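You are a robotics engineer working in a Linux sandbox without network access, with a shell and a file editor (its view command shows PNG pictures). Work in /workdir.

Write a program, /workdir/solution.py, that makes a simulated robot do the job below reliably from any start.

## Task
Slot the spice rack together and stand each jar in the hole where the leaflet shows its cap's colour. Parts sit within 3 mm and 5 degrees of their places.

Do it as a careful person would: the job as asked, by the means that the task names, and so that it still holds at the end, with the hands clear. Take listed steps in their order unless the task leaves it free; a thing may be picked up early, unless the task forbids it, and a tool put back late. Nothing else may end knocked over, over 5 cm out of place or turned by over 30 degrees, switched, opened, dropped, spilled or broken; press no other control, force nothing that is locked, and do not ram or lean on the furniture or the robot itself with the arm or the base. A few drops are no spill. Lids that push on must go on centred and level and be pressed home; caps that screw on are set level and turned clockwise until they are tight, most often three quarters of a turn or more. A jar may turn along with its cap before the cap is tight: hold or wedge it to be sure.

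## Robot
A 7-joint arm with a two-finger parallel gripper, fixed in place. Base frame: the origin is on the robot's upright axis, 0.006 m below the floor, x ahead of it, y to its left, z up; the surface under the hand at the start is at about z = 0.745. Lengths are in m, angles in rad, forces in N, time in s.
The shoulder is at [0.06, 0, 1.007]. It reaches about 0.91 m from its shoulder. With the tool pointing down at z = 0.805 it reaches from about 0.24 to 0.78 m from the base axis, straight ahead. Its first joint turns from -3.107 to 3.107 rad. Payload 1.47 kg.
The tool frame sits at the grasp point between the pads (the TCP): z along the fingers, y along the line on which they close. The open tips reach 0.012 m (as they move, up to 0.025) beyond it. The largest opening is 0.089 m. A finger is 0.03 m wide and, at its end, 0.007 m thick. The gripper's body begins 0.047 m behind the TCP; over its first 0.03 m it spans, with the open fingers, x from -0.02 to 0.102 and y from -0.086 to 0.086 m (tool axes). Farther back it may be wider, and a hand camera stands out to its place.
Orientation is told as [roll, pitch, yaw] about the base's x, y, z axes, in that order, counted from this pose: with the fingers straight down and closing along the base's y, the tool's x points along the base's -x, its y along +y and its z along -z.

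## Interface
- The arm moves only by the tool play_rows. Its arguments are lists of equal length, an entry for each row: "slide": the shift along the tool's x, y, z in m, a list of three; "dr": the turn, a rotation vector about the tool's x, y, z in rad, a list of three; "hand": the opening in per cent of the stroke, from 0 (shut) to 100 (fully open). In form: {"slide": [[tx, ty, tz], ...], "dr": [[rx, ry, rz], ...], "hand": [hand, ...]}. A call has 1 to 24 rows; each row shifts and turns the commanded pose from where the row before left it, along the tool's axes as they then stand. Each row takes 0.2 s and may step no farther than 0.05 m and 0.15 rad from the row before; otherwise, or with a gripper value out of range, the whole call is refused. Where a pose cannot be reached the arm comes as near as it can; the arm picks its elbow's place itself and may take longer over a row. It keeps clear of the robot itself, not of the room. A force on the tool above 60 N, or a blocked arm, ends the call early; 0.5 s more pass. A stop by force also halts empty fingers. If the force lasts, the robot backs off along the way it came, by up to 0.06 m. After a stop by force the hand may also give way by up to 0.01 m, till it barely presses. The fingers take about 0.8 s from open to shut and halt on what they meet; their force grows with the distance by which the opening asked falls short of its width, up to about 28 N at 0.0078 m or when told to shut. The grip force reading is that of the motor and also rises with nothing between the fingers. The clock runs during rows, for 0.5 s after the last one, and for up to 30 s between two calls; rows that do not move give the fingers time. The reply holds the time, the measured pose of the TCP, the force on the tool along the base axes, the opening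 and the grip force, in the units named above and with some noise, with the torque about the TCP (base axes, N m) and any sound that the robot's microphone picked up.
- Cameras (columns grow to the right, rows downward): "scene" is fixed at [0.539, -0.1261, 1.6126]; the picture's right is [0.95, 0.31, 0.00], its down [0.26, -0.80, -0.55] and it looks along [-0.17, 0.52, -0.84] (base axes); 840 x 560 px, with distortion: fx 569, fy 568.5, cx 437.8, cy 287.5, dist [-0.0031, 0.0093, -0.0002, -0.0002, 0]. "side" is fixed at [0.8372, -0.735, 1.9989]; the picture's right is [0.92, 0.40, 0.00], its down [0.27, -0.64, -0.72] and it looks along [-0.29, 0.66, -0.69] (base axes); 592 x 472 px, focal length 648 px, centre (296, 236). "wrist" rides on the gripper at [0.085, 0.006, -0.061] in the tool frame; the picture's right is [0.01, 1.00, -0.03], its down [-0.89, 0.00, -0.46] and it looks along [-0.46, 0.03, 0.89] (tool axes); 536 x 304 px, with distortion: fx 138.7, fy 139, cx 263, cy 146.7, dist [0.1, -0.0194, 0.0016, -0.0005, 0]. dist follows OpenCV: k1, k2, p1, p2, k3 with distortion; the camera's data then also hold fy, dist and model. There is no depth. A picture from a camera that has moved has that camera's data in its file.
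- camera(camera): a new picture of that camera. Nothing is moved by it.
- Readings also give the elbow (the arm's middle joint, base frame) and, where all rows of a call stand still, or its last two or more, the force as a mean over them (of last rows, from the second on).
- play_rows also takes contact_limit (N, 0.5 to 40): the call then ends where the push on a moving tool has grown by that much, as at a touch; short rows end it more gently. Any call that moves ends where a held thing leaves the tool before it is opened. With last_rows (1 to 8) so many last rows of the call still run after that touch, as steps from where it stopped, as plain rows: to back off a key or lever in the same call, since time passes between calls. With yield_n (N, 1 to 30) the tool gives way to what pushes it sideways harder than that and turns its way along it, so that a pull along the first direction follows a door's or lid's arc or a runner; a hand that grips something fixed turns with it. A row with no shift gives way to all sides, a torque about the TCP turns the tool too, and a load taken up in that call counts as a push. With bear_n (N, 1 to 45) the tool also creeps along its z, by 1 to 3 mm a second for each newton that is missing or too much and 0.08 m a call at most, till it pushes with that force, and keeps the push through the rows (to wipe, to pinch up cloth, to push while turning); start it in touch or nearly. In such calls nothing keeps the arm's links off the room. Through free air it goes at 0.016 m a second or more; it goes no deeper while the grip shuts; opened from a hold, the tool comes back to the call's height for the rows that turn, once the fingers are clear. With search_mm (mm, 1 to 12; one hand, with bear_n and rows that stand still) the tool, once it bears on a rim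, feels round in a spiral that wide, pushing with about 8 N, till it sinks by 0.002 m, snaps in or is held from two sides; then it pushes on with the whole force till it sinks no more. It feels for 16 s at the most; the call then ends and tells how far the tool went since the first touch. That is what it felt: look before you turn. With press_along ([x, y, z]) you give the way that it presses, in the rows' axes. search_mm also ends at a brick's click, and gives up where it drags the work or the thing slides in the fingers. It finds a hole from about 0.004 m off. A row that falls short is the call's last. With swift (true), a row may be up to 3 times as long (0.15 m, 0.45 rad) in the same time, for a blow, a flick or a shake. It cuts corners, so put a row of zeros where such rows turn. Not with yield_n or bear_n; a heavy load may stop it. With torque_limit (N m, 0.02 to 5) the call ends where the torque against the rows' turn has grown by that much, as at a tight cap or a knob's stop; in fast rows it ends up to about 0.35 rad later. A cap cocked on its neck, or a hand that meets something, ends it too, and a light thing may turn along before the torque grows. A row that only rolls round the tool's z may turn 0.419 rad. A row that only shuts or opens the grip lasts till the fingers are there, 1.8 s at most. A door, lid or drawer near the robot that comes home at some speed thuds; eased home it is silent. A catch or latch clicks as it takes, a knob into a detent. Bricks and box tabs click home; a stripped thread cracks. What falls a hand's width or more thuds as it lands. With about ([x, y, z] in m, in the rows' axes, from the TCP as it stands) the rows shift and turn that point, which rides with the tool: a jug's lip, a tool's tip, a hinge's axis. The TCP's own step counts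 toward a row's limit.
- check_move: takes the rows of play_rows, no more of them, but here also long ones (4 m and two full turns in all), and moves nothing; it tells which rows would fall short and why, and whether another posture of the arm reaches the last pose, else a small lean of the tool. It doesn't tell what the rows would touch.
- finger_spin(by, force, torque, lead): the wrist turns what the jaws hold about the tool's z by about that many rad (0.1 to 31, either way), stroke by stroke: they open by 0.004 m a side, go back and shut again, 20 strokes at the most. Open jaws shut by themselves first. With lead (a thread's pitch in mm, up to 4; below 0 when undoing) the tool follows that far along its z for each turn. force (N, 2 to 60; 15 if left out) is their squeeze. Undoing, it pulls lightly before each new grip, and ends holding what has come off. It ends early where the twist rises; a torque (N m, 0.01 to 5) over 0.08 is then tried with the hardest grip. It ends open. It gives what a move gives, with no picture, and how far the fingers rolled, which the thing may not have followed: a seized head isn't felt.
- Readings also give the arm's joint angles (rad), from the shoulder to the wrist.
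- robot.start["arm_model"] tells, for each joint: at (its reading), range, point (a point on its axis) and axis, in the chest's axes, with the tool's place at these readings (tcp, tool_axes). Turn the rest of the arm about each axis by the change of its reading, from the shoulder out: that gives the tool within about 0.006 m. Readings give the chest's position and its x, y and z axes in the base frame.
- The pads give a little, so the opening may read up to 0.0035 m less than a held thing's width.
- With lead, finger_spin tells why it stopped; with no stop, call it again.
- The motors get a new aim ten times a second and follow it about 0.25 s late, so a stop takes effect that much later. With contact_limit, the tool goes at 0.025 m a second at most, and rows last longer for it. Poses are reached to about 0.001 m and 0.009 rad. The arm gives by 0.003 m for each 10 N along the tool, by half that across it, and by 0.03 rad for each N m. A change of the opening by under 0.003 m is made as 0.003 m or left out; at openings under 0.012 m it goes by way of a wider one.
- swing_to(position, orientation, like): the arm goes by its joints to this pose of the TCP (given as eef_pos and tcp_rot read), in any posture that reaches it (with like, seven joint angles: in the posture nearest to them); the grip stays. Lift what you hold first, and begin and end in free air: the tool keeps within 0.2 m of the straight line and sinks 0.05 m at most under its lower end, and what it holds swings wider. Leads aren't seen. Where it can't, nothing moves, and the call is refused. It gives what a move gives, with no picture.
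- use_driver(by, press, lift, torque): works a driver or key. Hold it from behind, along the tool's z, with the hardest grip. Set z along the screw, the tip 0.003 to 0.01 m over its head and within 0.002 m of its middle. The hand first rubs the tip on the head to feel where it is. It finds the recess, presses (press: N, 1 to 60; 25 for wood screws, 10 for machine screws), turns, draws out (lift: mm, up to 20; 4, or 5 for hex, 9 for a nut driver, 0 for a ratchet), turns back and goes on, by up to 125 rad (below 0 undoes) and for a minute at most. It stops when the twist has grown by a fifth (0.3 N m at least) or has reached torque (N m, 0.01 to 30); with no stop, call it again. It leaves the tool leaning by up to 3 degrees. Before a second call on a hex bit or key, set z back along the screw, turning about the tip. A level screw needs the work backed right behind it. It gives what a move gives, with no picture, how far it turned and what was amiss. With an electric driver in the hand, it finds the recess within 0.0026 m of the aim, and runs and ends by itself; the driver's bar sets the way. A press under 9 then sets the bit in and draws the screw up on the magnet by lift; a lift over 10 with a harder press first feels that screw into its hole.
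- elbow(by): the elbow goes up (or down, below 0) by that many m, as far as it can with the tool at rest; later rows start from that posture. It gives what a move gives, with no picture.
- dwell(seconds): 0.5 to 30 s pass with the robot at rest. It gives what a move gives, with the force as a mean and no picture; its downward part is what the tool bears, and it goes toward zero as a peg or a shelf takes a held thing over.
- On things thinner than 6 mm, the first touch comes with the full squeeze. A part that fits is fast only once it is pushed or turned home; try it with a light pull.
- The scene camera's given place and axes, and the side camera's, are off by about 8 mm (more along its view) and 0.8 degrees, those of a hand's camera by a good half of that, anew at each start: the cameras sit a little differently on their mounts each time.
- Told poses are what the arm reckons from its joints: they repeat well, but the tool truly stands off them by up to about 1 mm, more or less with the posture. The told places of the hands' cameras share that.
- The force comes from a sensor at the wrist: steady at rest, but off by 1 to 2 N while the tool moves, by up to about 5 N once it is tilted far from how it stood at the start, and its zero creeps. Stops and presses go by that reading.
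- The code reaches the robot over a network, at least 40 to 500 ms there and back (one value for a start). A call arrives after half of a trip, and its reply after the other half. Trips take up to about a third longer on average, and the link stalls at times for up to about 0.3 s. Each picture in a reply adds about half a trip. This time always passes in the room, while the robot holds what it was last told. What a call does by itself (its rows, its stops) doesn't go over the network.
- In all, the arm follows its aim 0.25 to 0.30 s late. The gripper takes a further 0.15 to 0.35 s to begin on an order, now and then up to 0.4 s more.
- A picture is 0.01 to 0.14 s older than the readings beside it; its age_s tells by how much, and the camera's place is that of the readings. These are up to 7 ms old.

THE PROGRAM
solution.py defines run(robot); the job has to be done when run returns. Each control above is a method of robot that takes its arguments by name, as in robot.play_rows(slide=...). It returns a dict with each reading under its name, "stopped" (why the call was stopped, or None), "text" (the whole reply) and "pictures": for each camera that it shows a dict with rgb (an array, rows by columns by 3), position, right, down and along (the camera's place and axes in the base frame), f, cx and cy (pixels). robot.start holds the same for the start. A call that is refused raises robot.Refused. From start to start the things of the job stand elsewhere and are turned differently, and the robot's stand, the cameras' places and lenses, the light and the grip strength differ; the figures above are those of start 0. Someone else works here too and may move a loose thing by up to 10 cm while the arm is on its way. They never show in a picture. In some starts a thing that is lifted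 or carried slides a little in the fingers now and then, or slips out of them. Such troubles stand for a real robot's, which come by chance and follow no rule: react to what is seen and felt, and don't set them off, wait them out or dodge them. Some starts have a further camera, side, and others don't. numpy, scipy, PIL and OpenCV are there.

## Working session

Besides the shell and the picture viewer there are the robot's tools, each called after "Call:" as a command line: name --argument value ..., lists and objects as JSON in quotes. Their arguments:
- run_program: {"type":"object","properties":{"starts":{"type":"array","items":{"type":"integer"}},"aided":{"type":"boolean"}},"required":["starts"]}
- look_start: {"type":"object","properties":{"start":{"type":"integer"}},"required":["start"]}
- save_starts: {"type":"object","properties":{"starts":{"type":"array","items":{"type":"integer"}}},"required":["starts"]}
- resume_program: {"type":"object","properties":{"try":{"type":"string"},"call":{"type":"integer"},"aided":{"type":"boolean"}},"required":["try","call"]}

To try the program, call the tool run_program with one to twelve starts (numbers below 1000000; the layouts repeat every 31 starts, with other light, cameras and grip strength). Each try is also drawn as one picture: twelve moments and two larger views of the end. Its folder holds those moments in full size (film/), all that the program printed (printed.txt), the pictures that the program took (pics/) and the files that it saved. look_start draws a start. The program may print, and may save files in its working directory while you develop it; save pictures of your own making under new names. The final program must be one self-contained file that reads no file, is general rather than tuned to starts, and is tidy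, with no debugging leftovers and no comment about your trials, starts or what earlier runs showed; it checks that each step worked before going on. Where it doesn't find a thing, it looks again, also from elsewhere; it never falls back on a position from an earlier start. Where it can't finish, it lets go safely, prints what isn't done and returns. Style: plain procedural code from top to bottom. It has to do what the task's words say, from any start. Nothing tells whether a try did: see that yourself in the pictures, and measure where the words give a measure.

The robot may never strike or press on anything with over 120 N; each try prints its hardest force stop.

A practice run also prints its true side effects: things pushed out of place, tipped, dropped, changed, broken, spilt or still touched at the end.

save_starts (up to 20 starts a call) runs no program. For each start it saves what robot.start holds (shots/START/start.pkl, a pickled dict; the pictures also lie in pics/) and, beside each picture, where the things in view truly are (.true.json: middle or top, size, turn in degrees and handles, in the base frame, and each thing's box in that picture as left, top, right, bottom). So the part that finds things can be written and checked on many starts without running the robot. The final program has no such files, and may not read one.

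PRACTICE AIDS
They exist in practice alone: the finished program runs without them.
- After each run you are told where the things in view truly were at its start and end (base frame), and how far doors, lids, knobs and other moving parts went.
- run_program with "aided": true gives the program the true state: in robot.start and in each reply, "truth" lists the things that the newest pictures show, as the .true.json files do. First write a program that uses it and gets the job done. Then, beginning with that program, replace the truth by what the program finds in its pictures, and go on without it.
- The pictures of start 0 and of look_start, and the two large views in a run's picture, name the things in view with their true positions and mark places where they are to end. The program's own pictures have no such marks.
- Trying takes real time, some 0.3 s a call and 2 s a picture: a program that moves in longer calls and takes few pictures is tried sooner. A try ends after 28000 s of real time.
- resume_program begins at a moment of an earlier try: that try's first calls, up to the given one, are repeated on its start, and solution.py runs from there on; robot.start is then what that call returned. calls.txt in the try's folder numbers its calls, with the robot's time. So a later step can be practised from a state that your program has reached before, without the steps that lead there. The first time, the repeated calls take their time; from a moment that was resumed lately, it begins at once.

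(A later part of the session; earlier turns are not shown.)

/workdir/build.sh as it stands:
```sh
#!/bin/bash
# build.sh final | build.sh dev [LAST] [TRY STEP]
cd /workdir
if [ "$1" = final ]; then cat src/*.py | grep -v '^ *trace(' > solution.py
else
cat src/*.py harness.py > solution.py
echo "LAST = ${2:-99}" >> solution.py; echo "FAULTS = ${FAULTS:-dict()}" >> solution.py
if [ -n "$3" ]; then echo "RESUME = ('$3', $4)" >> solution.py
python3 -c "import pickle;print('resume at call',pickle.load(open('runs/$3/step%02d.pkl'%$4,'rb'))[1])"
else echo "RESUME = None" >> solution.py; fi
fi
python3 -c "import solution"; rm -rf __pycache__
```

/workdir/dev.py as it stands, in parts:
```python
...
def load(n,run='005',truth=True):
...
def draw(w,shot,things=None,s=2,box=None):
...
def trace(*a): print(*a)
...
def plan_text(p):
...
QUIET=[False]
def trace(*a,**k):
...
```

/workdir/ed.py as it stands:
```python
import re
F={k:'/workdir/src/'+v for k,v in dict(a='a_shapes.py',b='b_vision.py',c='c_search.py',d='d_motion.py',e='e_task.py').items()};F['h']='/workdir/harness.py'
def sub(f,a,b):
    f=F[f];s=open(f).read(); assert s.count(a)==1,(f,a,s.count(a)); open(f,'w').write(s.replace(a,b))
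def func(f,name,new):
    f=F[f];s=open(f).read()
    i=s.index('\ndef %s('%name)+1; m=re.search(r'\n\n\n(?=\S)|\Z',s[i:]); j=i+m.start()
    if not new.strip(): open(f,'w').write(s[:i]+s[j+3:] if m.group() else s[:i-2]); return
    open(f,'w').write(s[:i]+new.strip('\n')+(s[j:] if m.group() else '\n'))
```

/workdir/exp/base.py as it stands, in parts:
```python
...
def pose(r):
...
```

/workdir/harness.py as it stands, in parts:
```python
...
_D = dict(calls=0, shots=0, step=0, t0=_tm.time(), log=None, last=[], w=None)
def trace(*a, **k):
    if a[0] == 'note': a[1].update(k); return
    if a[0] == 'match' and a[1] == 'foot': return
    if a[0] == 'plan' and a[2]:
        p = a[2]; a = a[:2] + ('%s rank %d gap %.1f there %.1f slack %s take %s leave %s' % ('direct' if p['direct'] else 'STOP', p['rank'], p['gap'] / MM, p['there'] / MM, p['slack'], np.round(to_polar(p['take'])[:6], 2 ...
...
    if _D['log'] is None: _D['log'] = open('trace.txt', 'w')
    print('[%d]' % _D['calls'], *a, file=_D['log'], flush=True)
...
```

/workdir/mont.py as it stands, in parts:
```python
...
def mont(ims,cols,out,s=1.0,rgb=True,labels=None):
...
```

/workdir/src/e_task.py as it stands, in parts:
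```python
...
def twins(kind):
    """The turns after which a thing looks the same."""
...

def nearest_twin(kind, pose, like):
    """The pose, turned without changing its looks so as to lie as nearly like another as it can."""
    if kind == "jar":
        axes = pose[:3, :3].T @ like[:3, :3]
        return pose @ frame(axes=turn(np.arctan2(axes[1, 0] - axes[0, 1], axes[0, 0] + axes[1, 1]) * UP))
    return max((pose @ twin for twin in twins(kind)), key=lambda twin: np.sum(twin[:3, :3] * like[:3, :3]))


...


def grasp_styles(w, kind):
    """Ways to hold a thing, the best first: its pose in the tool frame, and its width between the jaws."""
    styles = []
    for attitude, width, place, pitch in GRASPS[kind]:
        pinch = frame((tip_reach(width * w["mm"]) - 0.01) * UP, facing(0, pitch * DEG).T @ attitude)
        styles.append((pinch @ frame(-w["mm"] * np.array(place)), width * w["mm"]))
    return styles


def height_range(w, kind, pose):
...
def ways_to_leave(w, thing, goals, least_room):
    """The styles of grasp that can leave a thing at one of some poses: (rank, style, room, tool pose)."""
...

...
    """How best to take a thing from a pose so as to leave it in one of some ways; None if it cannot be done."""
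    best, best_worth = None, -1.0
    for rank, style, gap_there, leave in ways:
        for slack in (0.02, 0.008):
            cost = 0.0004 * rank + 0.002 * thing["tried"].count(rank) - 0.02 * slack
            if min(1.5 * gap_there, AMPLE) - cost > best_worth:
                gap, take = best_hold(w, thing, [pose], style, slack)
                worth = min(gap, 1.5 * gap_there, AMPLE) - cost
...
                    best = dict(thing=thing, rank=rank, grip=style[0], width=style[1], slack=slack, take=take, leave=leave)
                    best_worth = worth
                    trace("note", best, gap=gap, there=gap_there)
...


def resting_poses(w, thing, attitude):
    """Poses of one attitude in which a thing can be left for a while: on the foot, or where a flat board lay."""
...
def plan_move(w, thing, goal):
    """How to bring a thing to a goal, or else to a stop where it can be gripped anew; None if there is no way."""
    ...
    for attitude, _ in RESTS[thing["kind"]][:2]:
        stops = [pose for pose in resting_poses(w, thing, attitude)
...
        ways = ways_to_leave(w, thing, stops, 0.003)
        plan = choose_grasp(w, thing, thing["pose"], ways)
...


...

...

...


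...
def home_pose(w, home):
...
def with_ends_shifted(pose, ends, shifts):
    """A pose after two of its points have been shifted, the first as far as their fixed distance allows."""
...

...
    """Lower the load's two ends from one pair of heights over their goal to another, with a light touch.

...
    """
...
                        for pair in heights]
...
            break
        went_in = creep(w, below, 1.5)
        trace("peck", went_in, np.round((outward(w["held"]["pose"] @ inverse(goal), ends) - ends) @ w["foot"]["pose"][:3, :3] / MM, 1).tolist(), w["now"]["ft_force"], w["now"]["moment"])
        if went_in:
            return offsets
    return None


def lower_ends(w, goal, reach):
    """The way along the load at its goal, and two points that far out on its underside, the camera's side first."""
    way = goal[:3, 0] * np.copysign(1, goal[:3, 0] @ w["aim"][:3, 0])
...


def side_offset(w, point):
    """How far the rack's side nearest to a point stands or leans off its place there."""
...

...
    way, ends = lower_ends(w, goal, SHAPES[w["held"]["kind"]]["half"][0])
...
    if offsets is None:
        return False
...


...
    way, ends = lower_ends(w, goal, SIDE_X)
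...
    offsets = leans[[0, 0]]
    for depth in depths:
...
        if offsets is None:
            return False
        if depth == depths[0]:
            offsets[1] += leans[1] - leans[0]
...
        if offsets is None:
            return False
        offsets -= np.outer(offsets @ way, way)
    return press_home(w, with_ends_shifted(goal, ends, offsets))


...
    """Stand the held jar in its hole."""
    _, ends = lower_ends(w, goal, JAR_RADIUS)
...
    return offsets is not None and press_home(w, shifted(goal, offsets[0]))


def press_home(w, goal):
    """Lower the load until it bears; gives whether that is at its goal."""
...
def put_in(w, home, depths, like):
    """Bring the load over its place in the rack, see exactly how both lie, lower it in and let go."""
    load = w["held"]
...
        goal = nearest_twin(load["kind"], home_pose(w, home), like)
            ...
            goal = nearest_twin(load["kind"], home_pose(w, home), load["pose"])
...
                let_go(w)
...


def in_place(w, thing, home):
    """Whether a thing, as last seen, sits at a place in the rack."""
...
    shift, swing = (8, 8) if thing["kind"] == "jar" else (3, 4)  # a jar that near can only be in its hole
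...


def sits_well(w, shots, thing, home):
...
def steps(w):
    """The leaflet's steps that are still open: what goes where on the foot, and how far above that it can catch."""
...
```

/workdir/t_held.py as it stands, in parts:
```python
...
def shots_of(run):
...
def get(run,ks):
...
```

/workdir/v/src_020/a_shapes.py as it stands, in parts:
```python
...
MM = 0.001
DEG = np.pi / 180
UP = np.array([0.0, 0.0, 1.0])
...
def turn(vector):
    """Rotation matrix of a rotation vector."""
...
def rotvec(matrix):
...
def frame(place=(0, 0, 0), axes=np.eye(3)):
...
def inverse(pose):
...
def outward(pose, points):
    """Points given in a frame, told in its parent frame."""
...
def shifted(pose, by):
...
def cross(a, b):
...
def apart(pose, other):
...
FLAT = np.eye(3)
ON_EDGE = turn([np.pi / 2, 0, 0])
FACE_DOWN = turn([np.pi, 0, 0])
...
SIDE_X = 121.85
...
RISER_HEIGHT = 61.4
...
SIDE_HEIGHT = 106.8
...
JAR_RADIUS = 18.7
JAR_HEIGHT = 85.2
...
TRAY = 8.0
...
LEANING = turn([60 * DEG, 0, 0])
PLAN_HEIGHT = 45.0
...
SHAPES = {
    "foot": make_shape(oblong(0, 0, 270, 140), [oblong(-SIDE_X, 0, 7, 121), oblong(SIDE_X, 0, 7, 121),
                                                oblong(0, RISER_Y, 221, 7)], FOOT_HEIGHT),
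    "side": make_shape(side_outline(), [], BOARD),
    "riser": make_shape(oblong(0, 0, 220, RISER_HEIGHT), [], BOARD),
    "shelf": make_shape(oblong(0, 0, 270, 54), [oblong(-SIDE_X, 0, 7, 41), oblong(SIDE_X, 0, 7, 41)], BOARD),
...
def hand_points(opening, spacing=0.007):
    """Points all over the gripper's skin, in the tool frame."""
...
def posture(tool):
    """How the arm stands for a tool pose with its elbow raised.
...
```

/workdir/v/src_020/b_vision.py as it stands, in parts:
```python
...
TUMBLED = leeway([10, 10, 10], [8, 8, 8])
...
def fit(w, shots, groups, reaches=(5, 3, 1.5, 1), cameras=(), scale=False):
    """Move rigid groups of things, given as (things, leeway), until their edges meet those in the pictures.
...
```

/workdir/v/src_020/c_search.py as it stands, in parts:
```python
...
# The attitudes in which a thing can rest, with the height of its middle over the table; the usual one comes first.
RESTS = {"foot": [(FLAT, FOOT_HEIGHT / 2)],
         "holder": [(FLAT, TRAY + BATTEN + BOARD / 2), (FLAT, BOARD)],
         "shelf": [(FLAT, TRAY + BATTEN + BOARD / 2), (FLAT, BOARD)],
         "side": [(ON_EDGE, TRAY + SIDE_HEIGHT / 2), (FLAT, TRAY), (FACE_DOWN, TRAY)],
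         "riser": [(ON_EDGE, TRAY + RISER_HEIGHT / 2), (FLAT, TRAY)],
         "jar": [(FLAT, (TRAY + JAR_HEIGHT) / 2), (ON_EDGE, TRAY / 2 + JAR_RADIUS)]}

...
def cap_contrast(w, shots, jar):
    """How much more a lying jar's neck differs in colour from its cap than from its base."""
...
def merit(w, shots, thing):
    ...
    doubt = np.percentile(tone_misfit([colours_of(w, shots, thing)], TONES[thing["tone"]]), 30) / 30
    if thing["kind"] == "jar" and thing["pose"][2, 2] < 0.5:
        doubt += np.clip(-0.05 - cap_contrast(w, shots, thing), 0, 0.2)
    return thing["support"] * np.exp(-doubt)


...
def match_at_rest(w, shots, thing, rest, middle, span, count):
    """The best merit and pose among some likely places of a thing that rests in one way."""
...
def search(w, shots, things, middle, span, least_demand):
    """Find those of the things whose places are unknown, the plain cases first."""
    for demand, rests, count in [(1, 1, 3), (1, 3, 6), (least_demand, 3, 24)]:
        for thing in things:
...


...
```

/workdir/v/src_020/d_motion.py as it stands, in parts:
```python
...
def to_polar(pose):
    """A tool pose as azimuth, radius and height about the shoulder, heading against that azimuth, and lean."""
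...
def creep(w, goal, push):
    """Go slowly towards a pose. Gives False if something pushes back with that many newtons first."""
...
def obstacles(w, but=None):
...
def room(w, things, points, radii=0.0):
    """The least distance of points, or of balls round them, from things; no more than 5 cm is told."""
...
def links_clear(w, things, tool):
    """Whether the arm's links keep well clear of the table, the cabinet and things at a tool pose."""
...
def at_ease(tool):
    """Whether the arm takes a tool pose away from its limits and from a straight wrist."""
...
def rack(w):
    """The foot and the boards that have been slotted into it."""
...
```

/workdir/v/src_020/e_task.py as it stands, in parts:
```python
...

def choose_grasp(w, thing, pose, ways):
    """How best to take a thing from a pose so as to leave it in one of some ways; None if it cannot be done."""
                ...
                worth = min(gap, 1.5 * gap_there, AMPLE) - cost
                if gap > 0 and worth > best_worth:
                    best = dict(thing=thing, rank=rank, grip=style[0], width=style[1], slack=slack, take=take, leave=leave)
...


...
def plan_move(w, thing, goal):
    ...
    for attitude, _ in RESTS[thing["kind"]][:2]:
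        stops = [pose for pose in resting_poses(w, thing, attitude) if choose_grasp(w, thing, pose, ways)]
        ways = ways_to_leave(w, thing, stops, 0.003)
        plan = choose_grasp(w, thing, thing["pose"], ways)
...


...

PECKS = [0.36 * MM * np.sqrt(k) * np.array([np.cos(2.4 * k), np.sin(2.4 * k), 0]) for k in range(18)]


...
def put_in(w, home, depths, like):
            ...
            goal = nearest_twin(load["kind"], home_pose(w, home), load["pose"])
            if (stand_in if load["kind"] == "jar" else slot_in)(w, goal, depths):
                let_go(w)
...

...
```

```bash
cd /workdir && cp -r src v/src_020 && cat > /tmp/e.py <<'EOF'
import sys; sys.path.insert(0,'/workdir')
from ed import *
sub('e','''PECKS = [0.36 * MM * np.sqrt(k) * np.array([np.cos(2.4 * k), np.sin(2.4 * k), 0]) for k in range(18)]
''','''# Where to feel for an opening: all round for a hole, to and fro for a long slot.
ALL_ROUND = [0.36 * MM * np.sqrt(k) * np.array([np.cos(2.4 * k), np.sin(2.4 * k), 0]) for k in range(18)]
TO_AND_FRO = [0.25 * MM * k * (-1) ** k for k in (0, 2, 3, 4, 5, 6, 7, 8, 9)]
''')
func('e','feel_in','''
def feel_in(w, goal, ends, trials, heights):
    """Lower the load's two ends from one pair of heights over their goal to another, with a light touch.

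    Where it is stopped, it lifts and goes on to the next trial: a pair of sideways offsets for the ends.
    Gives the pair with which it went in, or None.
    """
    for offsets in np.array(trials):
        above, below = [with_ends_shifted(goal, ends, offsets + np.outer(pair, UP)) @ inverse(w["grip"])
                        for pair in heights]
        if not creep(w, above, 4) and w["aim"][2, 3] > above[2, 3] + 0.002:
            trace("too high", np.round((w["aim"] - above)[:3, 3] / MM, 1))
            break
        went_in = creep(w, below, 1.5)
        trace("peck", went_in, np.round((outward(w["held"]["pose"] @ inverse(goal), ends) - ends) @ w["foot"]["pose"][:3, :3] / MM, 1).tolist(), w["now"]["ft_force"], w["now"]["moment"])
        if went_in:
            return offsets
    return None


def board_ends(w, goal, reach):
    """The way along the held board at its goal, and two points that far out on its underside; the camera's first."""
    way = goal[:3, 0] * np.copysign(1, goal[:3, 0] @ w["aim"][:3, 0])
    middle = np.r_[goal[:2, 3], height_range(w, w["held"]["kind"], goal)[0]]
    return way, middle + np.outer([1, -1], way) * reach * w["mm"]
''')
func('e','slot_in','''
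def slot_into_foot(w, goal, depths):
    """Dip one end of the held board into its slot, draw it against the slot's end, and lower the other end."""
    way, ends = board_ends(w, goal, SHAPES[w["held"]["kind"]]["half"][0])
    asides = np.outer(TO_AND_FRO, cross(UP, way))
    trials = [[aside - 3 * MM * way] * 2 for aside in asides]
    offsets = feel_in(w, goal, ends, trials, depths[0] + FIRST_END_IN)
    if offsets is None:
        return False
    trials = [offsets + (3.8 + 0.4 * k) * MM * way + np.outer([0, 1], aside) for k, aside in enumerate(asides)]
    offsets = feel_in(w, goal, ends, trials, depths[0] + SECOND_END_IN)
    return offsets is not None and press_home(w, with_ends_shifted(goal, ends, offsets))


def slot_onto_sides(w, goal, depths):
    """Slip the held board over the sides' tabs, one end after the other at each depth where it can catch."""
    way, ends = board_ends(w, goal, SIDE_X)
    leans = np.array([side_offset(w, end + depths[0] * UP) for end in ends])
    offsets = leans[[0, 0]]
    for depth in depths:
        offsets = feel_in(w, goal, ends, [offsets + aside for aside in ALL_ROUND], depth + FIRST_END_IN)
        if offsets is None:
            return False
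        if depth == depths[0]:
            offsets[1] += leans[1] - leans[0]
        trials = [offsets + np.outer([0, 1], aside) for aside in ALL_ROUND]
        offsets = feel_in(w, goal, ends, trials, depth + SECOND_END_IN)
        if offsets is None:
            return False
        offsets -= np.outer(offsets @ way, way)
    return press_home(w, with_ends_shifted(goal, ends, offsets))
''')
func('e','stand_in','''
def stand_in_hole(w, goal, depths):
    """Stand the held jar in its hole."""
    _, ends = board_ends(w, goal, JAR_RADIUS)
    offsets = feel_in(w, goal, ends, [[2 * aside] * 2 for aside in ALL_ROUND], depths[0] + BOTH_ENDS_IN)
    return offsets is not None and press_home(w, shifted(goal, offsets[0]))
''')
sub('e','''TO_AND_FRO = [0.25 * MM * k * (-1) ** k for k in (0, 2, 3, 4, 5, 6, 7, 8, 9)]
''','''TO_AND_FRO = [0.25 * MM * k * (-1) ** k for k in (0, 2, 3, 4, 5, 6, 7, 8, 9)]

# The heights of a load's two ends over a rim, before and after they are lowered.
FIRST_END_IN = np.array([[3, 12], [-5, 4]]) * MM
SECOND_END_IN = np.array([[-5, 3], [-8, -5]]) * MM
BOTH_ENDS_IN = np.array([[4, 4], [-8, -8]]) * MM
''')
sub('e','''    load = w["held"]
    for gap in (0.03, 0.05, 0.04):''','''    load = w["held"]
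    lower = {"jar": stand_in_hole, "side": slot_into_foot, "riser": slot_into_foot}.get(load["kind"], slot_onto_sides)
    for gap in (0.03, 0.05, 0.04, 0.035):''')
sub('e','''if (stand_in if load["kind"] == "jar" else slot_in)(w, goal, depths):''','''if lower(w, goal, depths):''')
s=open(F['e']).read().replace('board_ends','lower_ends').replace("The way along the held board at its goal, and two points that far out on its underside; the camera's first.","The way along the load at its goal, and two points that far out on its underside, the camera's side first.");open(F['e'],'w').write(s)
sub('e','def choose_grasp(w, thing, pose, ways):','def choose_grasp(w, thing, pose, ways, least_room=0.0):')
sub('e','if gap > 0 and worth > best_worth:','if gap > least_room and worth > best_worth:')
sub('e','''        stops = [pose for pose in resting_poses(w, thing, attitude) if choose_grasp(w, thing, pose, ways)]
''','''        stops = [pose for pose in resting_poses(w, thing, attitude)
                 if not is_near(thing, pose, 20, 20) and choose_grasp(w, thing, pose, ways, 0.0025)]
''')
func('e','nearest_twin','')
sub('e','''def grasp_styles(w, kind):''','''def nearest_twin(kind, pose, like):
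    """The pose, turned without changing its looks so as to lie as nearly like another as it can."""
    if kind == "jar":
        axes = pose[:3, :3].T @ like[:3, :3]
        return pose @ frame(axes=turn(np.arctan2(axes[1, 0] - axes[0, 1], axes[0, 0] + axes[1, 1]) * UP))
    return max((pose @ twin for twin in twins(kind)), key=lambda twin: np.sum(twin[:3, :3] * like[:3, :3]))


def is_near(thing, pose, shift, swing):
    """Whether a thing, as last seen, is within so many millimetres and degrees of a pose."""
    off = rotvec(thing["pose"] @ inverse(nearest_twin(thing["kind"], pose, thing["pose"])))
    return apart(thing["pose"], pose) < shift * MM and np.linalg.norm(off) < swing * DEG


def grasp_styles(w, kind):''')
func('e','in_place','''
def in_place(w, thing, home):
    """Whether a thing, as last seen, sits at a place in the rack."""
    trace("sits", w, thing, home)
    shift, swing = (8, 8) if thing["kind"] == "jar" else (3, 4)  # a jar that near can only be in its hole
    return is_near(thing, home_pose(w, home), shift, swing)
''')
sub('h','''    if _D['log'] is None''','''    if a[0] == 'sits':
        _, w, thing, home = a; goal = nearest_twin(thing["kind"], home_pose(w, home), thing["pose"])
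        if apart(thing["pose"], goal) > 0.03: return
        a = ("sits", thing["name"], np.round((thing["pose"] - goal)[:3, 3] @ w["foot"]["pose"][:3, :3] / MM, 1), np.round(rotvec(thing["pose"] @ inverse(goal)) @ w["foot"]["pose"][:3, :3] / DEG, 1))
    if _D['log'] is None''')
EOF
python3 /tmp/e.py && ./build.sh dev && cat t_sim.py | head -50; cat t_held.py | head -30; cat dev.py
```

```text
"""t_sim.py PREFIX : kinematic dry run of every step (plan + travels) from saved worlds"""
from t_held import *
import dev
from multiprocessing import Pool
QUIET[0]=True
def one(d):
    run=d[5:];out=[];ranks=[];stat=dict(head=1,lean=0,bend=1)
    def mv(w,poses):
        for p in poses: stat['head']=min(stat['head'],headroom(w,p));stat['bend']=min(stat['bend'],posture(p)[2])
        w['aim']=poses[-1]
    dev.move=mv
    w=step_world(run,1);mind_cabinet(w,'leaflet',w['leaflet']['pose']);w['now']['joint angles']=[0]*7;t0=time.time()
    for name,home,depths in steps(w):
        for n in range(3):
            try:
                plans=[plan_move(w,t,home_pose(w,home)) for t in loose(w) if t['name']==name]
                p=max(filter(None,plans),key=lambda p:(p['direct'],to_polar(p['take'])[1]),default=None)
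                if p is None: raise RuntimeError('no plan')
                t=p['thing'];ranks.append('%d%s'%(p['rank'],'' if p['direct'] else 'S')+('(%.0f/%.0f)'%(p['gap']/MM,p['there']/MM) if min(p['gap'],p['there'])<0.002 else ''))
                tips=outward(p['take'],hand_points(p['width']))[:,2].min()
                w['now']['gripper_width']=p['width']+p['slack']
                travel(w,shifted(p['take'],(max(height_range(w,t['kind'],t['pose'])[1]+0.025,over_jars(w))-tips)*UP))
                w['aim']=p['take'];w['held']=t;w['grip']=p['grip'];w['now']['gripper_width']=p['width'];rise(w,0.04)
                g=shifted(p['leave'],(depths[0]*w['mm']+0.03)*UP);travel(w,g)
                if apart(g,w['aim'])>0.002 or np.linalg.norm(rotvec(g@inverse(w['aim'])))>0.01: out.append(name+' hover eased')
                w['aim']=p['leave'];t['pose']=p['leave']@p['grip'];w['held']=None;rise(w,0.07)
                if p['direct']:
                    t['home']=home;dev.look=lambda *a:[0]
                    look_at_rack(w);break
            except RuntimeError as e: out.append(name+': '+str(e));w['held']=None;break
    for tour in (OVER_THE_TABLE,ROUND_THE_TABLE):
        for pt in outward(w['foot']['pose'],tour):
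            try: look_at(w,pt,0,0.25,0.32)
            except RuntimeError as e: out.append('tour '+str(e))
    return run,' '.join(ranks),'head %.0f bend %.2f %.0fs'%(stat['head']/MM,stat['bend'],time.time()-t0),out
if __name__=='__main__':
    for r in Pool(2).imap(one,sorted(glob.glob('runs/%s*'%sys.argv[1]))): print(*r,flush=True)
from dev import *
import os
def shots_of(run):
    return sorted(int(f.split('shot')[-1][:-4]) for f in glob.glob(f'runs/{run}/shot*.pkl'))
def get(run,ks):
    out=[]
    for k in ks:
        w,n,p=pickle.load(open(f'runs/{run}/shot{k:03d}.pkl','rb'));out.append(make_shot(w,n,p))
    return w,out
def truth_of(w,t):
    c=[true_pose(u)[1] for u in w['truth'] if true_pose(u)[0]==t['kind'] and 'leaflet' not in u['name'] and (t['kind']!='jar' or NAMES.get(u['name'].split()[0])==t['tone'])]
    return min(c,key=lambda p:apart(p,t['pose'])) if c else None
if __name__=='__main__':
  import dev
  dev.trace=lambda *a:0
  for run in sys.argv[1:]:
    ks=shots_of(run)
    for k in ks:
        w,n,p=pickle.load(open(f'runs/{run}/shot{k:03d}.pkl','rb'))
        if n!='wrist' or w['held'] is None: continue
        w,S=get(run,[k,k+1]);L=w['held'];T=truth_of(w,L)
        if T is None: continue
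        R=tool_pose(w['now'])[:3,:3]
        p0=L['pose'].copy()
        ok=measure_grip(w,S)
        print(run,k,L['name'].ljust(11),ok,'prior-true',np.round((p0-T)[:3,3]@R/MM,1),'meas-true',np.round((L['pose']-T)[:3,3]@R/MM,1),'rot',np.round(rotvec(L['pose']@inverse(p0))@R/DEG,1))
import pickle,json,glob,time,sys
for f in sorted(glob.glob('/workdir/src/*.py')): exec(compile(open(f).read(),f,'exec'))
from mont import mont
np.set_printoptions(suppress=True,linewidth=170,precision=3)
KIND={'spice rack foot':'foot','stepped side':'side','jar holder':'holder','riser board':'riser','step shelf':'shelf'}
class Rb: pass
def true_pose(t):
    k=KIND.get(t['name'],'jar');Z=turn([0,0,t['yaw']*DEG])
    R=Z
    if k=='side':R=Z@turn([0,0,np.pi/2])@ON_EDGE
    if k=='riser' or (k=='jar' and t['tilt']>45):R=Z@ON_EDGE
    return k,frame(t['centre'],R)
def world(st):
    rb=Rb();rb.start=st
    return dict(robot=rb,now=st,held=None,mm=MM,things=[],mount=dict(scene=np.eye(4),wrist=np.eye(4)),middle=np.array([0.4,0.38,0.74]),table=0.74,leaflet=None)
def load(n,run='005',truth=True):
    st,L=pickle.load(open(f'/workdir/runs/{run}_start{n}/log.pkl','rb'))
    w=world(st)
    T=list(st['truth'])
    for l in L:
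        for t in l['truth'] or []:
            if 'jar' in t['name'] and t['name'] not in [u['name'] for u in T]: T.append(t)
    w['middle']=np.array(T[0]['centre'])
    w['table']=T[0]['foot_top_z'][0]
    if truth:
        w['things']=[dict(zip(('kind','pose'),true_pose(t)),name=t['name']) for t in T]
        w['mm']=T[0]['size'][0]/270
    shots=[]
    for l in L:
        w['now']=l['now'];shots.append(make_shot(w,l['name'],l['pic']))
    return w,shots,T
def draw(w,shot,things=None,s=2,box=None):
    im=np.clip(shot['image']*170,0,255).astype(np.uint8)
    im=cv2.resize(im,None,fx=s,fy=s,interpolation=cv2.INTER_CUBIC)
    for t in things or w['things']:
        if t['pose'] is None: continue
        e=visible_edges(w,shot,t)
        if len(e[0])<3:continue
        P,r,m,q=measure_edges(w,shot,t,e,0.001)
        for uv,mi,qi in zip(project(w,shot,P),m,q):
            cv2.circle(im,tuple(np.round((uv+0.5)*s-0.5).astype(int)),1,(0,255,0) if abs(mi)<1 and qi>0.3 else (255,0,0),-1)
    if box: im=im[int(box[1]*s):int(box[3]*s),int(box[0]*s):int(box[2]*s)]
    return im

def trace(*a): print(*a)
NAMES=dict(paprika='red',chilli='orange',turmeric='yellow',basil='green',ginger='teal',salt='blue',sumac='purple',garlic='pink',cumin='brown',pepper='black')
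def kit():
    return [dict(kind=k,tone=t,name=k,pose=None) for k,t in [('foot','dark wood'),('holder','light wood'),('holder','light wood'),('riser','light wood'),('side','light wood'),('side','light wood'),('shelf','dark wood')]]+[dict(kind='jar',tone=c,name=c,pose=None) for c in CAPS]
def compare(w,T):
    s=''
    for t in w['things']:
        if t['pose'] is None: s+=' %s:NONE'%t['name'];continue
        c=[true_pose(u)[1] for u in T if true_pose(u)[0]==t['kind'] and (t['kind']!='jar' or NAMES[u['name'].split()[0]]==t['tone'])]
        if not c: s+=' %s:?'%t['name'];continue
        p=min(c,key=lambda p:apart(p,t['pose']));ax=2 if t['kind']=='jar' else 0
        d=p[:3,ax]@t['pose'][:3,ax]
        if t['kind'] in('holder','shelf','riser'):d=abs(d)
        s+=' %s:%.1f/%.0f'%(t['name'][:3],apart(p,t['pose'])*1000,np.arccos(np.clip(d,-1,1))/DEG)
    return s
def plan_text(p):
    return 'None' if p is None else 'rank %d gap %.1f there %.1f slack %s take %s leave %s'%(p['rank'],p['gap']/MM,p['there']/MM,p['slack'],np.round(to_polar(p['take'])[:6],2),np.round(to_polar(p['leave'])[:6],2))
QUIET=[False]
def trace(*a,**k):
    if a[0]=='note': a[1].update(k); return
    if not QUIET[0]: print(*a)
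def step_world(run,k):
    w=pickle.load(open(f'/workdir/runs/{run}/step{k:02d}.pkl','rb'))[0]
    if 'beds' not in w: w['beds']=beds(pickle.load(open(f'/workdir/runs/{run}/step01.pkl','rb'))[0])
    return w
import os
def top_view(w,shots=None,marks=(),z=0,res=0.002,span=0.55):
    line=np.arange(-span,span,res)
    grid=np.r_[w['middle'][:2],w['table']+z]+np.stack(np.meshgrid(line,-line,0.0),-1)[:,:,0]
    L=[]
    for s in shots or w['survey']:
        px=project(w,s,grid);seen=in_picture(s,px)*sample(clear_of_robot(w,s),px/4)>0.9
        c=sample(s['image'],px);c[~seen]=np.nan;L.append(c)
    import warnings;warnings.simplefilter('ignore')
    im=np.clip(np.nan_to_num(np.nanmedian(L,0))*170,0,255).astype(np.uint8)
    P=lambda p:(int((p[0]-w['middle'][0]+span)/res),int((-(p[1]-w['middle'][1])+span)/res))
    for t in obstacles(w):
        for p in outward(t['pose'],surface_points(w,t['kind']))[::3]: cv2.circle(im,P(p),0,(255,0,255),-1)
    for r in (.3,.5,.68): cv2.circle(im,P(SHOULDER),int(r/res),(0,200,255),1)
    for p in marks: cv2.circle(im,P(p),4,(0,255,0),-1)
    return im
```

```bash
cd /workdir && (OMP_NUM_THREADS=1 timeout 560 python3 t_sim.py 013 2>&1 | cut -c1-220)
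```

```text
013_start0 0 0 0 10 10(4/0) 0 0 0 0 0 0 0 6 2 2 1 head 0 bend 0.28 27s []
013_start1 0 0 0 0 0(6/1) 0 0 0 0 0 0 0 2 2 2 3 head 0 bend 0.49 25s []
013_start10 0 0 1 0 0(10/2) 0 14S 7 0 0 0 0 5 6 6 6 3 head 0 bend 0.12 50s []
013_start11 0 0 1 0 0(9/1) 0 0 0 0 0 0 0 6 6 6 5 head 1 bend 0.12 27s []
013_start14 0 0 0 0 0(7/1) 0 0 0 0 0 0 0 2 2 2 2 head 0 bend 0.45 26s []
013_start15 0 0 1 0 0 0 0 0 3 0 0 0 3 3 3 0 head 0 bend 0.22 25s []
013_start4 0 0 0 0 0(4/1) 0 0 0 0 0 0 0 2 2 2 2 head 0 bend 0.42 27s []
013_start5 0 0 0 0 0(8/1) 0 0 0 0 0 0 0 3(11/0) 3(12/0) 2 2 head 0 bend 0.31 25s []
013_start7 0 0 0 0 0(4/1) 0 0 1 0 0 0 3 2 2 2 2 head 0 bend 0.29 26s []
013_start8 0 0 1 0 0 0 0 0 0 0 0 0 3 3 3 3 head 1 bend 0.20 24s []
013_start9 0 0 0 0 0(2/1) 0 0 0 3 0 0 3 2 2 2 2 head 0 bend 0.40 23s []
```

```bash
cd /workdir && grep -v "refit\|peck" runs/019_start36/trace.txt | cut -c1-170 | sed -n 20,75p; cat t_q.py
```

```text
[32] match riser 3 1 [0.89 0.33 0.27 0.  ]
[32] match holder 3 1 [0.88 0.79 0.69 0.  ]
[32] match holder 3 1 [0.79 0.59 0.58 0.  ]
[32] match shelf 2 1 [0.86 0.28 0.  ]
[32] match red jar 3 1 [0.81 0.63 0.   0.  ]
[32] match orange jar 3 1 [0.75 0.   0.   0.  ]
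[32] match yellow jar 3 1 [0.8 0.  0.  0. ]
[32] match green jar 3 1 [0.88 0.61 0.38 0.  ]
[32] match teal jar 3 1 [0.84 0.59 0.24 0.  ]
[32] match blue jar 3 1 [0.8  0.58 0.03 0.  ]
[32] match purple jar 3 1 [0.85 0.41 0.4  0.  ]
[32] match pink jar 3 1 [0.91 0.5  0.26 0.  ]
[32] match brown jar 3 1 [0.77 0.31 0.29 0.  ]
[32] match black jar 3 1 [0.79 0.16 0.13 0.  ]
[32] match plan 5 1 [0.91 0.69 0.58 0.34 0.29 0.  ]
[32] survey ['blue', 'orange', 'brown', 'black', 'teal', 'red', 'purple', 'green', 'pink', 'yellow'] [] 0.0009514609208889456
[32] STEP 1 side real 127 cpu 45 sim 78 [0.819, 0.424, 0.038, 1.504, -0.019, 0.958, 0.014]
[32] plan side direct rank 0 gap 10.8 there 11.9 slack 0.02 take [ 0.78  0.6   0.83  2.4  -0.   -0.  ] leave [ 0.57  0.59  0.83 -0.7  -0.   -0.  ]
[40] gripped 0.0055 0.0057 [0.1, -0.4, 0.1] [0.03, 0.0, -0.01]
[41] INJECT drop side 0.08 [2.808 2.503]
[44] SETBACK injected drop
[51] elbow [0.278, 0.592, 0.705, 1.386, -0.405, 1.201, 0.225]
[52]   now [0.391, 0.548, 0.536, 1.389, -0.295, 1.178, 0.166]
[54] elbow [0.15, 0.014, 0.63, 2.313, -0.026, 0.314, 0.017]
[55]   now [0.15, 0.014, 0.63, 2.313, -0.026, 0.314, 0.017]
[57] elbow [0.417, 0.562, 0.658, 1.358, -0.342, 1.333, -1.199]
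[58]   now [0.525, 0.524, 0.496, 1.363, -0.25, 1.314, -1.251]
[59] match side 3 3 [0.18 0.18 0.17 0.  ]
[59] match side 6 3 [0.18 0.18 0.18 0.17 0.17 0.14]
[59] match side 5 1 [0.85 0.49 0.39 0.31 0.24 0.  ]
[59] match side 4 2 [0.52 0.42 0.3  0.27 0.  ]
[59] plan side direct rank 0 gap 10.9 there 11.9 slack 0.02 take [ 0.97  0.5   0.83  2.22 -0.    0.  ] leave [ 0.57  0.59  0.83 -0.7  -0.   -0.  ]
[60] elbow [0.332, 0.236, 0.677, 2.016, -0.176, 0.948, -2.096]
[61]   now [0.332, 0.236, 0.677, 2.016, -0.176, 0.948, -2.096]
[67] gripped 0.0055 0.0057 [0.0, 0.0, 0.4] [-0.05, -0.01, -0.02]
[68] INJECT drop side 0.051 [ 1.955 -0.915]
[71] SETBACK injected drop
[74] elbow [0.099, -0.665, 0.606, 2.176, 0.363, 1.538, -0.387]
[75]   now [0.848, -0.508, 0.093, 2.192, 0.047, 1.454, -0.051]
[84] match side 3 2 [0.2  0.16 0.14 0.  ]
[84] match side 5 5 [0.23 0.2  0.16 0.15 0.14 0.  ]
[84] match side 5 2 [0.44 0.34 0.29 0.26 0.23 0.  ]
[84] match side 4 4 [0.33 0.33 0.31 0.22 0.  ]
[84] match side 18 18 [0.26 0.25 0.23 0.22 0.21 0.2 ]
[84] match side 11 9 [0.49 0.47 0.44 0.34 0.34 0.32]
[84] match side 16 10 [0.52 0.46 0.43 0.33 0.33 0.32]
[84] plan side STOP rank 14 gap 1.4 there 10.5 slack 0.008 take [ 0.91  0.65  0.78 -2.44 -0.01  0.59] leave [ 0.35  0.49  0.84  2.66  0.   -0.79]
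[92] gripped 0.0 0.0381 [0.5, 0.4, 0.2] [-0.06, 0.09, 0.04]
[93] SETBACK the fingers did not close on the side
[105] match yellow jar 3 1 [0.41 0.18 0.12 0.  ]
[105] match yellow jar 6 1 [0.41 0.18 0.17 0.14 0.12 0.12]
[105] match yellow jar 36 26 [0.29 0.28 0.27 0.26 0.26 0.26]
[105] match yellow jar 23 1 [0.41 0.2  0.2  0.19 0.18 0.17]
[105] match yellow jar 144 26 [0.29 0.28 0.27 0.26 0.26 0.26]
[114] match yellow jar 2 1 [0.51 0.07 0.  ]
[114] match green jar 2 1 [0.85 0.3  0.  ]
from t_held import *
R='019_start36';ims=[]
ks=[k for k in shots_of(R) if 68<k<93];print(ks)
for k in (ks[-4],ks[-2]):
    w,S=get(R,[k,k+1]);L=w['things'][1:3]
    ims.append(draw(w,S[0],L,1.5))
    c=project(w,S[1],np.array([[.43,.37,.76]]))[0];ims.append(draw(w,S[1],L,3,(c[0]-130,c[1]-75,c[0]+138,c[1]+77)))
print([t['pose'][:3] for t in L],w['table'])
mont(ims,2,'v/q.png')
```

```bash
cd /workdir && cat > /tmp/e.py <<'EOF'
import sys; sys.path.insert(0,'/workdir')
from ed import *
sub('c','''         "side": [(ON_EDGE, TRAY + SIDE_HEIGHT / 2), (FLAT, TRAY), (FACE_DOWN, TRAY)],
         "riser": [(ON_EDGE, TRAY + RISER_HEIGHT / 2), (FLAT, TRAY)],
''','''         "side": [(lean, TRAY + lean[2, 1] * SIDE_HEIGHT / 2) for lean in [ON_EDGE, FLAT, FACE_DOWN] + ASLANT],
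         "riser": [(lean, TRAY + lean[2, 1] * RISER_HEIGHT / 2) for lean in [ON_EDGE, FLAT] + ASLANT[:2]],
''')
sub('c','''RESTS = {"foot"''','''ASLANT = [turn([angle * DEG, 0, 0]) for angle in (30, 62, 118, 150)]
RESTS = {"foot"''')
sub('c','[(1, 1, 3), (1, 3, 6), (least_demand, 3, 24)]','[(1, 1, 3), (1, None, 6), (least_demand, None, 24)]')
EOF
python3 /tmp/e.py; cat > t_q.py <<'EOF'
from t_held import *
R='019_start36';ims=[]
ks=[k for k in shots_of(R) if 71<k<=84];print(ks)
w,S=get(R,ks)
t=[t for t in w['things'] if t['pose'] is None];print([u['name'] for u in t]);t=t[0]
print([(u['name'],u['centre'],u['yaw'],u['tilt']) for u in w['truth'] if 'side' in u['name']])
spot=np.r_[w['spot'][:2],w['table']]
for rest in RESTS['side']:
    t0=time.time();m,p=match_at_rest(w,S,t,rest,spot,0.2,6);t['pose']=p;fit(w,S,[([t],TUMBLED)],(2,1))
    print(round(m,2),p[:3,3],p[2,:3],t['shown'],np.array(height_range(w,'side',p))-w['table'],time.time()-t0);t['pose']=None
EOF
python3 t_q.py
```

```text
[76, 78, 80, 82, 84]
['side']
[('stepped side', [0.353, 0.377, 0.797], 38.0, 44), ('stepped side', [0.478, 0.37, 0.752], -87.0, 102)]
match side 6 5 [0.25 0.2  0.17 0.16 0.15 0.14]
0.25 [0.495 0.511 0.799] [-0.  1. -0.] 538 [0.008 0.11 ] 0.8724355697631836
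match side 5 2 [0.47 0.33 0.29 0.23 0.23 0.  ]
0.47 [0.524 0.541 0.747] [-0.067  0.082  0.994] 245 [-0.004  0.013] 0.47113990783691406
match side 4 4 [0.33 0.31 0.29 0.21 0.  ]
0.33 [0.325 0.383 0.751] [-0.092 -0.189 -0.978] 572 [-0.005  0.029] 0.47964906692504883
match side 6 3 [0.29 0.2  0.18 0.15 0.14 0.12]
0.29 [0.347 0.428 0.769] [-0.036  0.552  0.833] 618 [-0.003  0.059] 0.7048065662384033
match side 6 1 [0.75 0.25 0.25 0.22 0.21 0.18]
0.75 [0.353 0.376 0.796] [0.217 0.726 0.653] 719 [0.005 0.104] 0.7346203327178955
match side 5 5 [0.31 0.27 0.23 0.22 0.19 0.  ]
0.31 [0.428 0.363 0.789] [ 0.022  0.897 -0.442] 522 [0.001 0.097] 0.7223196029663086
match side 6 1 [0.37 0.24 0.23 0.2  0.17 0.16]
0.37 [0.347 0.372 0.787] [-0.205  0.566 -0.799] 667 [0.005 0.073] 0.7271852493286133
```

```bash
cd /workdir && cat > /tmp/e.py <<'EOF'
import sys; sys.path.insert(0,'/workdir')
from ed import *
sub('c','''    if thing["kind"] == "jar" and thing["pose"][2, 2] < 0.5:
        doubt += np.clip(-0.05 - cap_contrast(w, shots, thing), 0, 0.2)
''','''    if abs(thing["pose"][2, 2] - RESTS[thing["kind"]][0][0][2, 2]) > 0.5:  # it has fallen over
        doubt += np.clip(-0.05 - cap_contrast(w, shots, thing), 0, 0.2) if thing["kind"] == "jar" else 0.15
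''')
sub('c','''         "jar": [(FLAT, (TRAY + JAR_HEIGHT) / 2), (ON_EDGE, TRAY / 2 + JAR_RADIUS)]}''','''         "jar": [(FLAT, (TRAY + JAR_HEIGHT) / 2), (ON_EDGE, TRAY / 2 + JAR_RADIUS)],
         "plan": [(LEANING, PLAN_HEIGHT)]}''')
EOF
python3 /tmp/e.py; cat > t_q.py <<'EOF'
from t_held import *
R='019_start36';ims=[]
ks=[k for k in shots_of(R) if 71<k<=84];print(ks)
w,S=get(R,ks)
spot=np.r_[w['spot'][:2],w['table']]
search(w,S,[t for t in w['things'] if t['pose'] is None],spot,0.2,1)
for name,home,_ in steps(w)[:2]:
  for t in w['things'][1:3]:
    t0=time.time();p=plan_move(w,t,home_pose(w,home));print(t['pose'][:3,3],t['pose'][2,:3],p and p['direct'],plan_text(p),time.time()-t0)
EOF
python3 t_q.py
```

```text
[76, 78, 80, 82, 84]
match side 3 2 [0.2  0.16 0.14 0.  ]
match side 6 5 [0.25 0.2  0.17 0.16 0.15 0.14]
match side 5 2 [0.41 0.28 0.25 0.2  0.2  0.  ]
match side 4 4 [0.28 0.27 0.25 0.18 0.  ]
match side 6 3 [0.25 0.18 0.15 0.13 0.12 0.11]
match side 6 1 [0.65 0.25 0.25 0.22 0.21 0.18]
match side 5 5 [0.31 0.27 0.23 0.22 0.19 0.  ]
match side 6 1 [0.32 0.2  0.2  0.17 0.15 0.14]
[0.353 0.376 0.796] [0.217 0.726 0.653] True rank 16 gap 8.1 there 11.0 slack 0.02 take [ 0.96  0.47  0.84 -0.11  0.22  0.05] leave [ 0.52  0.58  0.83 -2.23  0.    0.78] 0.1538562774658203
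[0.477 0.37  0.751] [ 0.078 -0.214  0.974] None None 1.1808648109436035
[0.353 0.376 0.796] [0.217 0.726 0.653] True rank 16 gap 8.1 there 0.1 slack 0.02 take [ 0.96  0.47  0.84 -0.11  0.22  0.05] leave [ 0.12  0.47  0.83 -1.83  0.    0.78] 0.18413925170898438
[0.477 0.37  0.751] [ 0.078 -0.214  0.974] None None 1.2243032455444336
```

```bash
cd /workdir && cat > t_q.py <<'EOF'
from t_held import *
R='019_start36';ims=[]
ks=[k for k in shots_of(R) if 71<k<=84]
w,S=get(R,ks);QUIET[0]=True
spot=np.r_[w['spot'][:2],w['table']]
search(w,S,[t for t in w['things'] if t['pose'] is None],spot,0.2,1)
t=w['things'][2];print(t['pose'],np.array(height_range(w,'side',t['pose']))-w['table'])
name,home,_=steps(w)[0]
print([(r,round(g/MM,1)) for r,s,g,l in ways_to_leave(w,t,[home_pose(w,home)],-0.001)])
for r,st in list(enumerate(grasp_styles(w,'side')))[12:]:
    tool=t['pose']@inverse(st[0]);things=obstacles(w,t)
    hand=np.vstack([hand_points(st[1]),hand_points(st[1]+0.008)]);P=outward(tool,hand)
    print(r,to_polar(tool)[:6],'z',tool[2,1:3],at_ease(tool),links_clear(w,things,tool),[(u.get('name'),round(room(w,[u],P)/MM,1)) for u in things if room(w,[u],P)<0.005],round((P[:,2].min()-w['table'])/MM,1),np.round(posture(tool)[1:],2))
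mont([draw(w,s,w['things'][1:3],1.5) for s in S[1:]],2,'v/q.png')
EOF
python3 t_q.py
```

```text
[[-0.959 -0.285  0.014  0.477]
 [ 0.274 -0.934 -0.227  0.37 ]
 [ 0.078 -0.214  0.974  0.751]
 [ 0.     0.     0.     1.   ]] [-0.     0.029]
[(0, np.float64(11.9)), (1, np.float64(10.8)), (2, np.float64(11.9)), (3, np.float64(10.7)), (4, np.float64(11.9)), (5, np.float64(10.8)), (6, np.float64(11.9)), (8, np.float64(11.9)), (9, np.float64(10.8)), (10, np.float64(8.6)), (11, np.float64(7.5)), (15, np.float64(11.8)), (16, np.float64(11.0))]
12 [ 0.758  0.517  0.722  0.039  0.708 -2.735] z [-0.078  0.95 ] False False [('foot', np.float64(0.2)), ('side', np.float64(0.5))] -181.3 [ 0.62 -0.43  2.76]
13 [ 0.741  0.509  0.772 -2.62  -0.086  0.738] z [ 0.078 -0.736] False True [('foot', np.float64(-0.5)), ('side', np.float64(-2.0)), ('pink jar', np.float64(-12.0))] 1.0 [ 0.38 -0.11 -0.84]
14 [ 0.755  0.514  0.722  0.271  0.369 -2.541] z [-0.078  0.84 ] False False [('foot', np.float64(0.8)), ('side', np.float64(-0.5))] -172.2 [ 0.57 -0.4   3.04]
15 [ 0.738  0.507  0.771 -2.63  -0.093  0.999] z [ 0.078 -0.537] False False [('foot', np.float64(-0.7)), ('side', np.float64(-1.8)), ('blue jar', np.float64(1.8)), ('pink jar', np.float64(-16.3))] -27.5 [ 0.36 -0.35 -0.47]
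16 [ 0.738  0.507  0.771  0.512  0.093 -0.999] z [-0.078 -0.537] False False [('foot', np.float64(-0.7)), ('side', np.float64(-1.8)), ('blue jar', np.float64(1.8)), ('pink jar', np.float64(-16.3))] 2.8 [ 0.36 -0.35  2.67]
17 [ 0.755  0.514  0.722 -2.87  -0.369  2.541] z [0.078 0.84 ] False False [('foot', np.float64(0.8)), ('side', np.float64(-0.5))] -172.2 [ 0.57 -0.4  -0.1 ]
```

View /workdir/v/q.png

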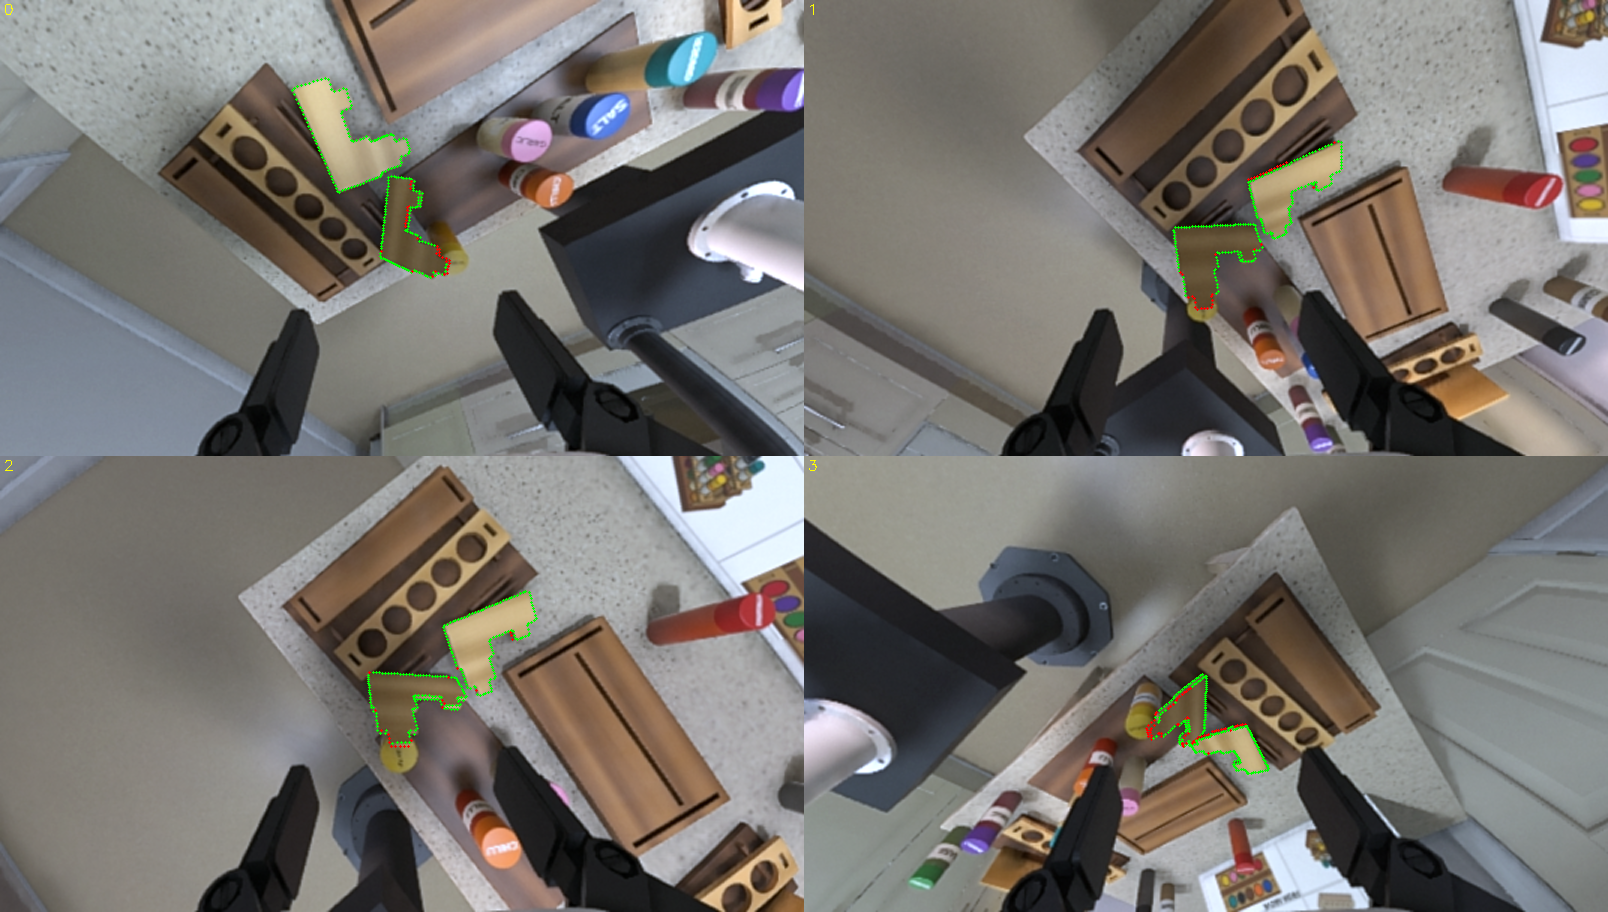

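```bash
cd /workdir && grep -l "slipped\|left the tool" runs/*/trace.txt runs/*/printed.txt 2>/dev/null; grep -h "slipped" runs/*/trace.txt | cut -c1-100; ls runs | wc -l; ls runs | tr '\n' ' '
```

```text
runs/013_start7/trace.txt
runs/014_start15/trace.txt
runs/019_start33/trace.txt
runs/013_start7/printed.txt
runs/014_start15/printed.txt
runs/015_start15/printed.txt
runs/019_start33/printed.txt
[197] SETBACK free_hands the purple jar has slipped out of the fingers
[255] SETBACK the brown jar has slipped out of the fingers
[94] SETBACK the riser has slipped out of the fingers
[212] SETBACK the purple jar has slipped out of the fingers
[351] SETBACK the holder has slipped out of the fingers
[757] SETBACK the black jar has slipped out of the fingers
46
002_start0 003_start0 004_start0 005_start1 005_start10 005_start11 005_start13 005_start15 005_start2 005_start3 005_start6 005_start7 005_start9 006_start3 007_start1 008_start1 009_start13 009_start2 009_start3 009_start6 010_start0 012_start3 012_start6 013_start0 013_start1 013_start10 013_start11 013_start14 013_start15 013_start4 013_start5 013_start7 013_start8 013_start9 014_start0 014_start15 014_start7 015_start15 016_start15 017_start32 017_start35 018_start34 018_start35 019_start33 019_start36 019_start39 
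```

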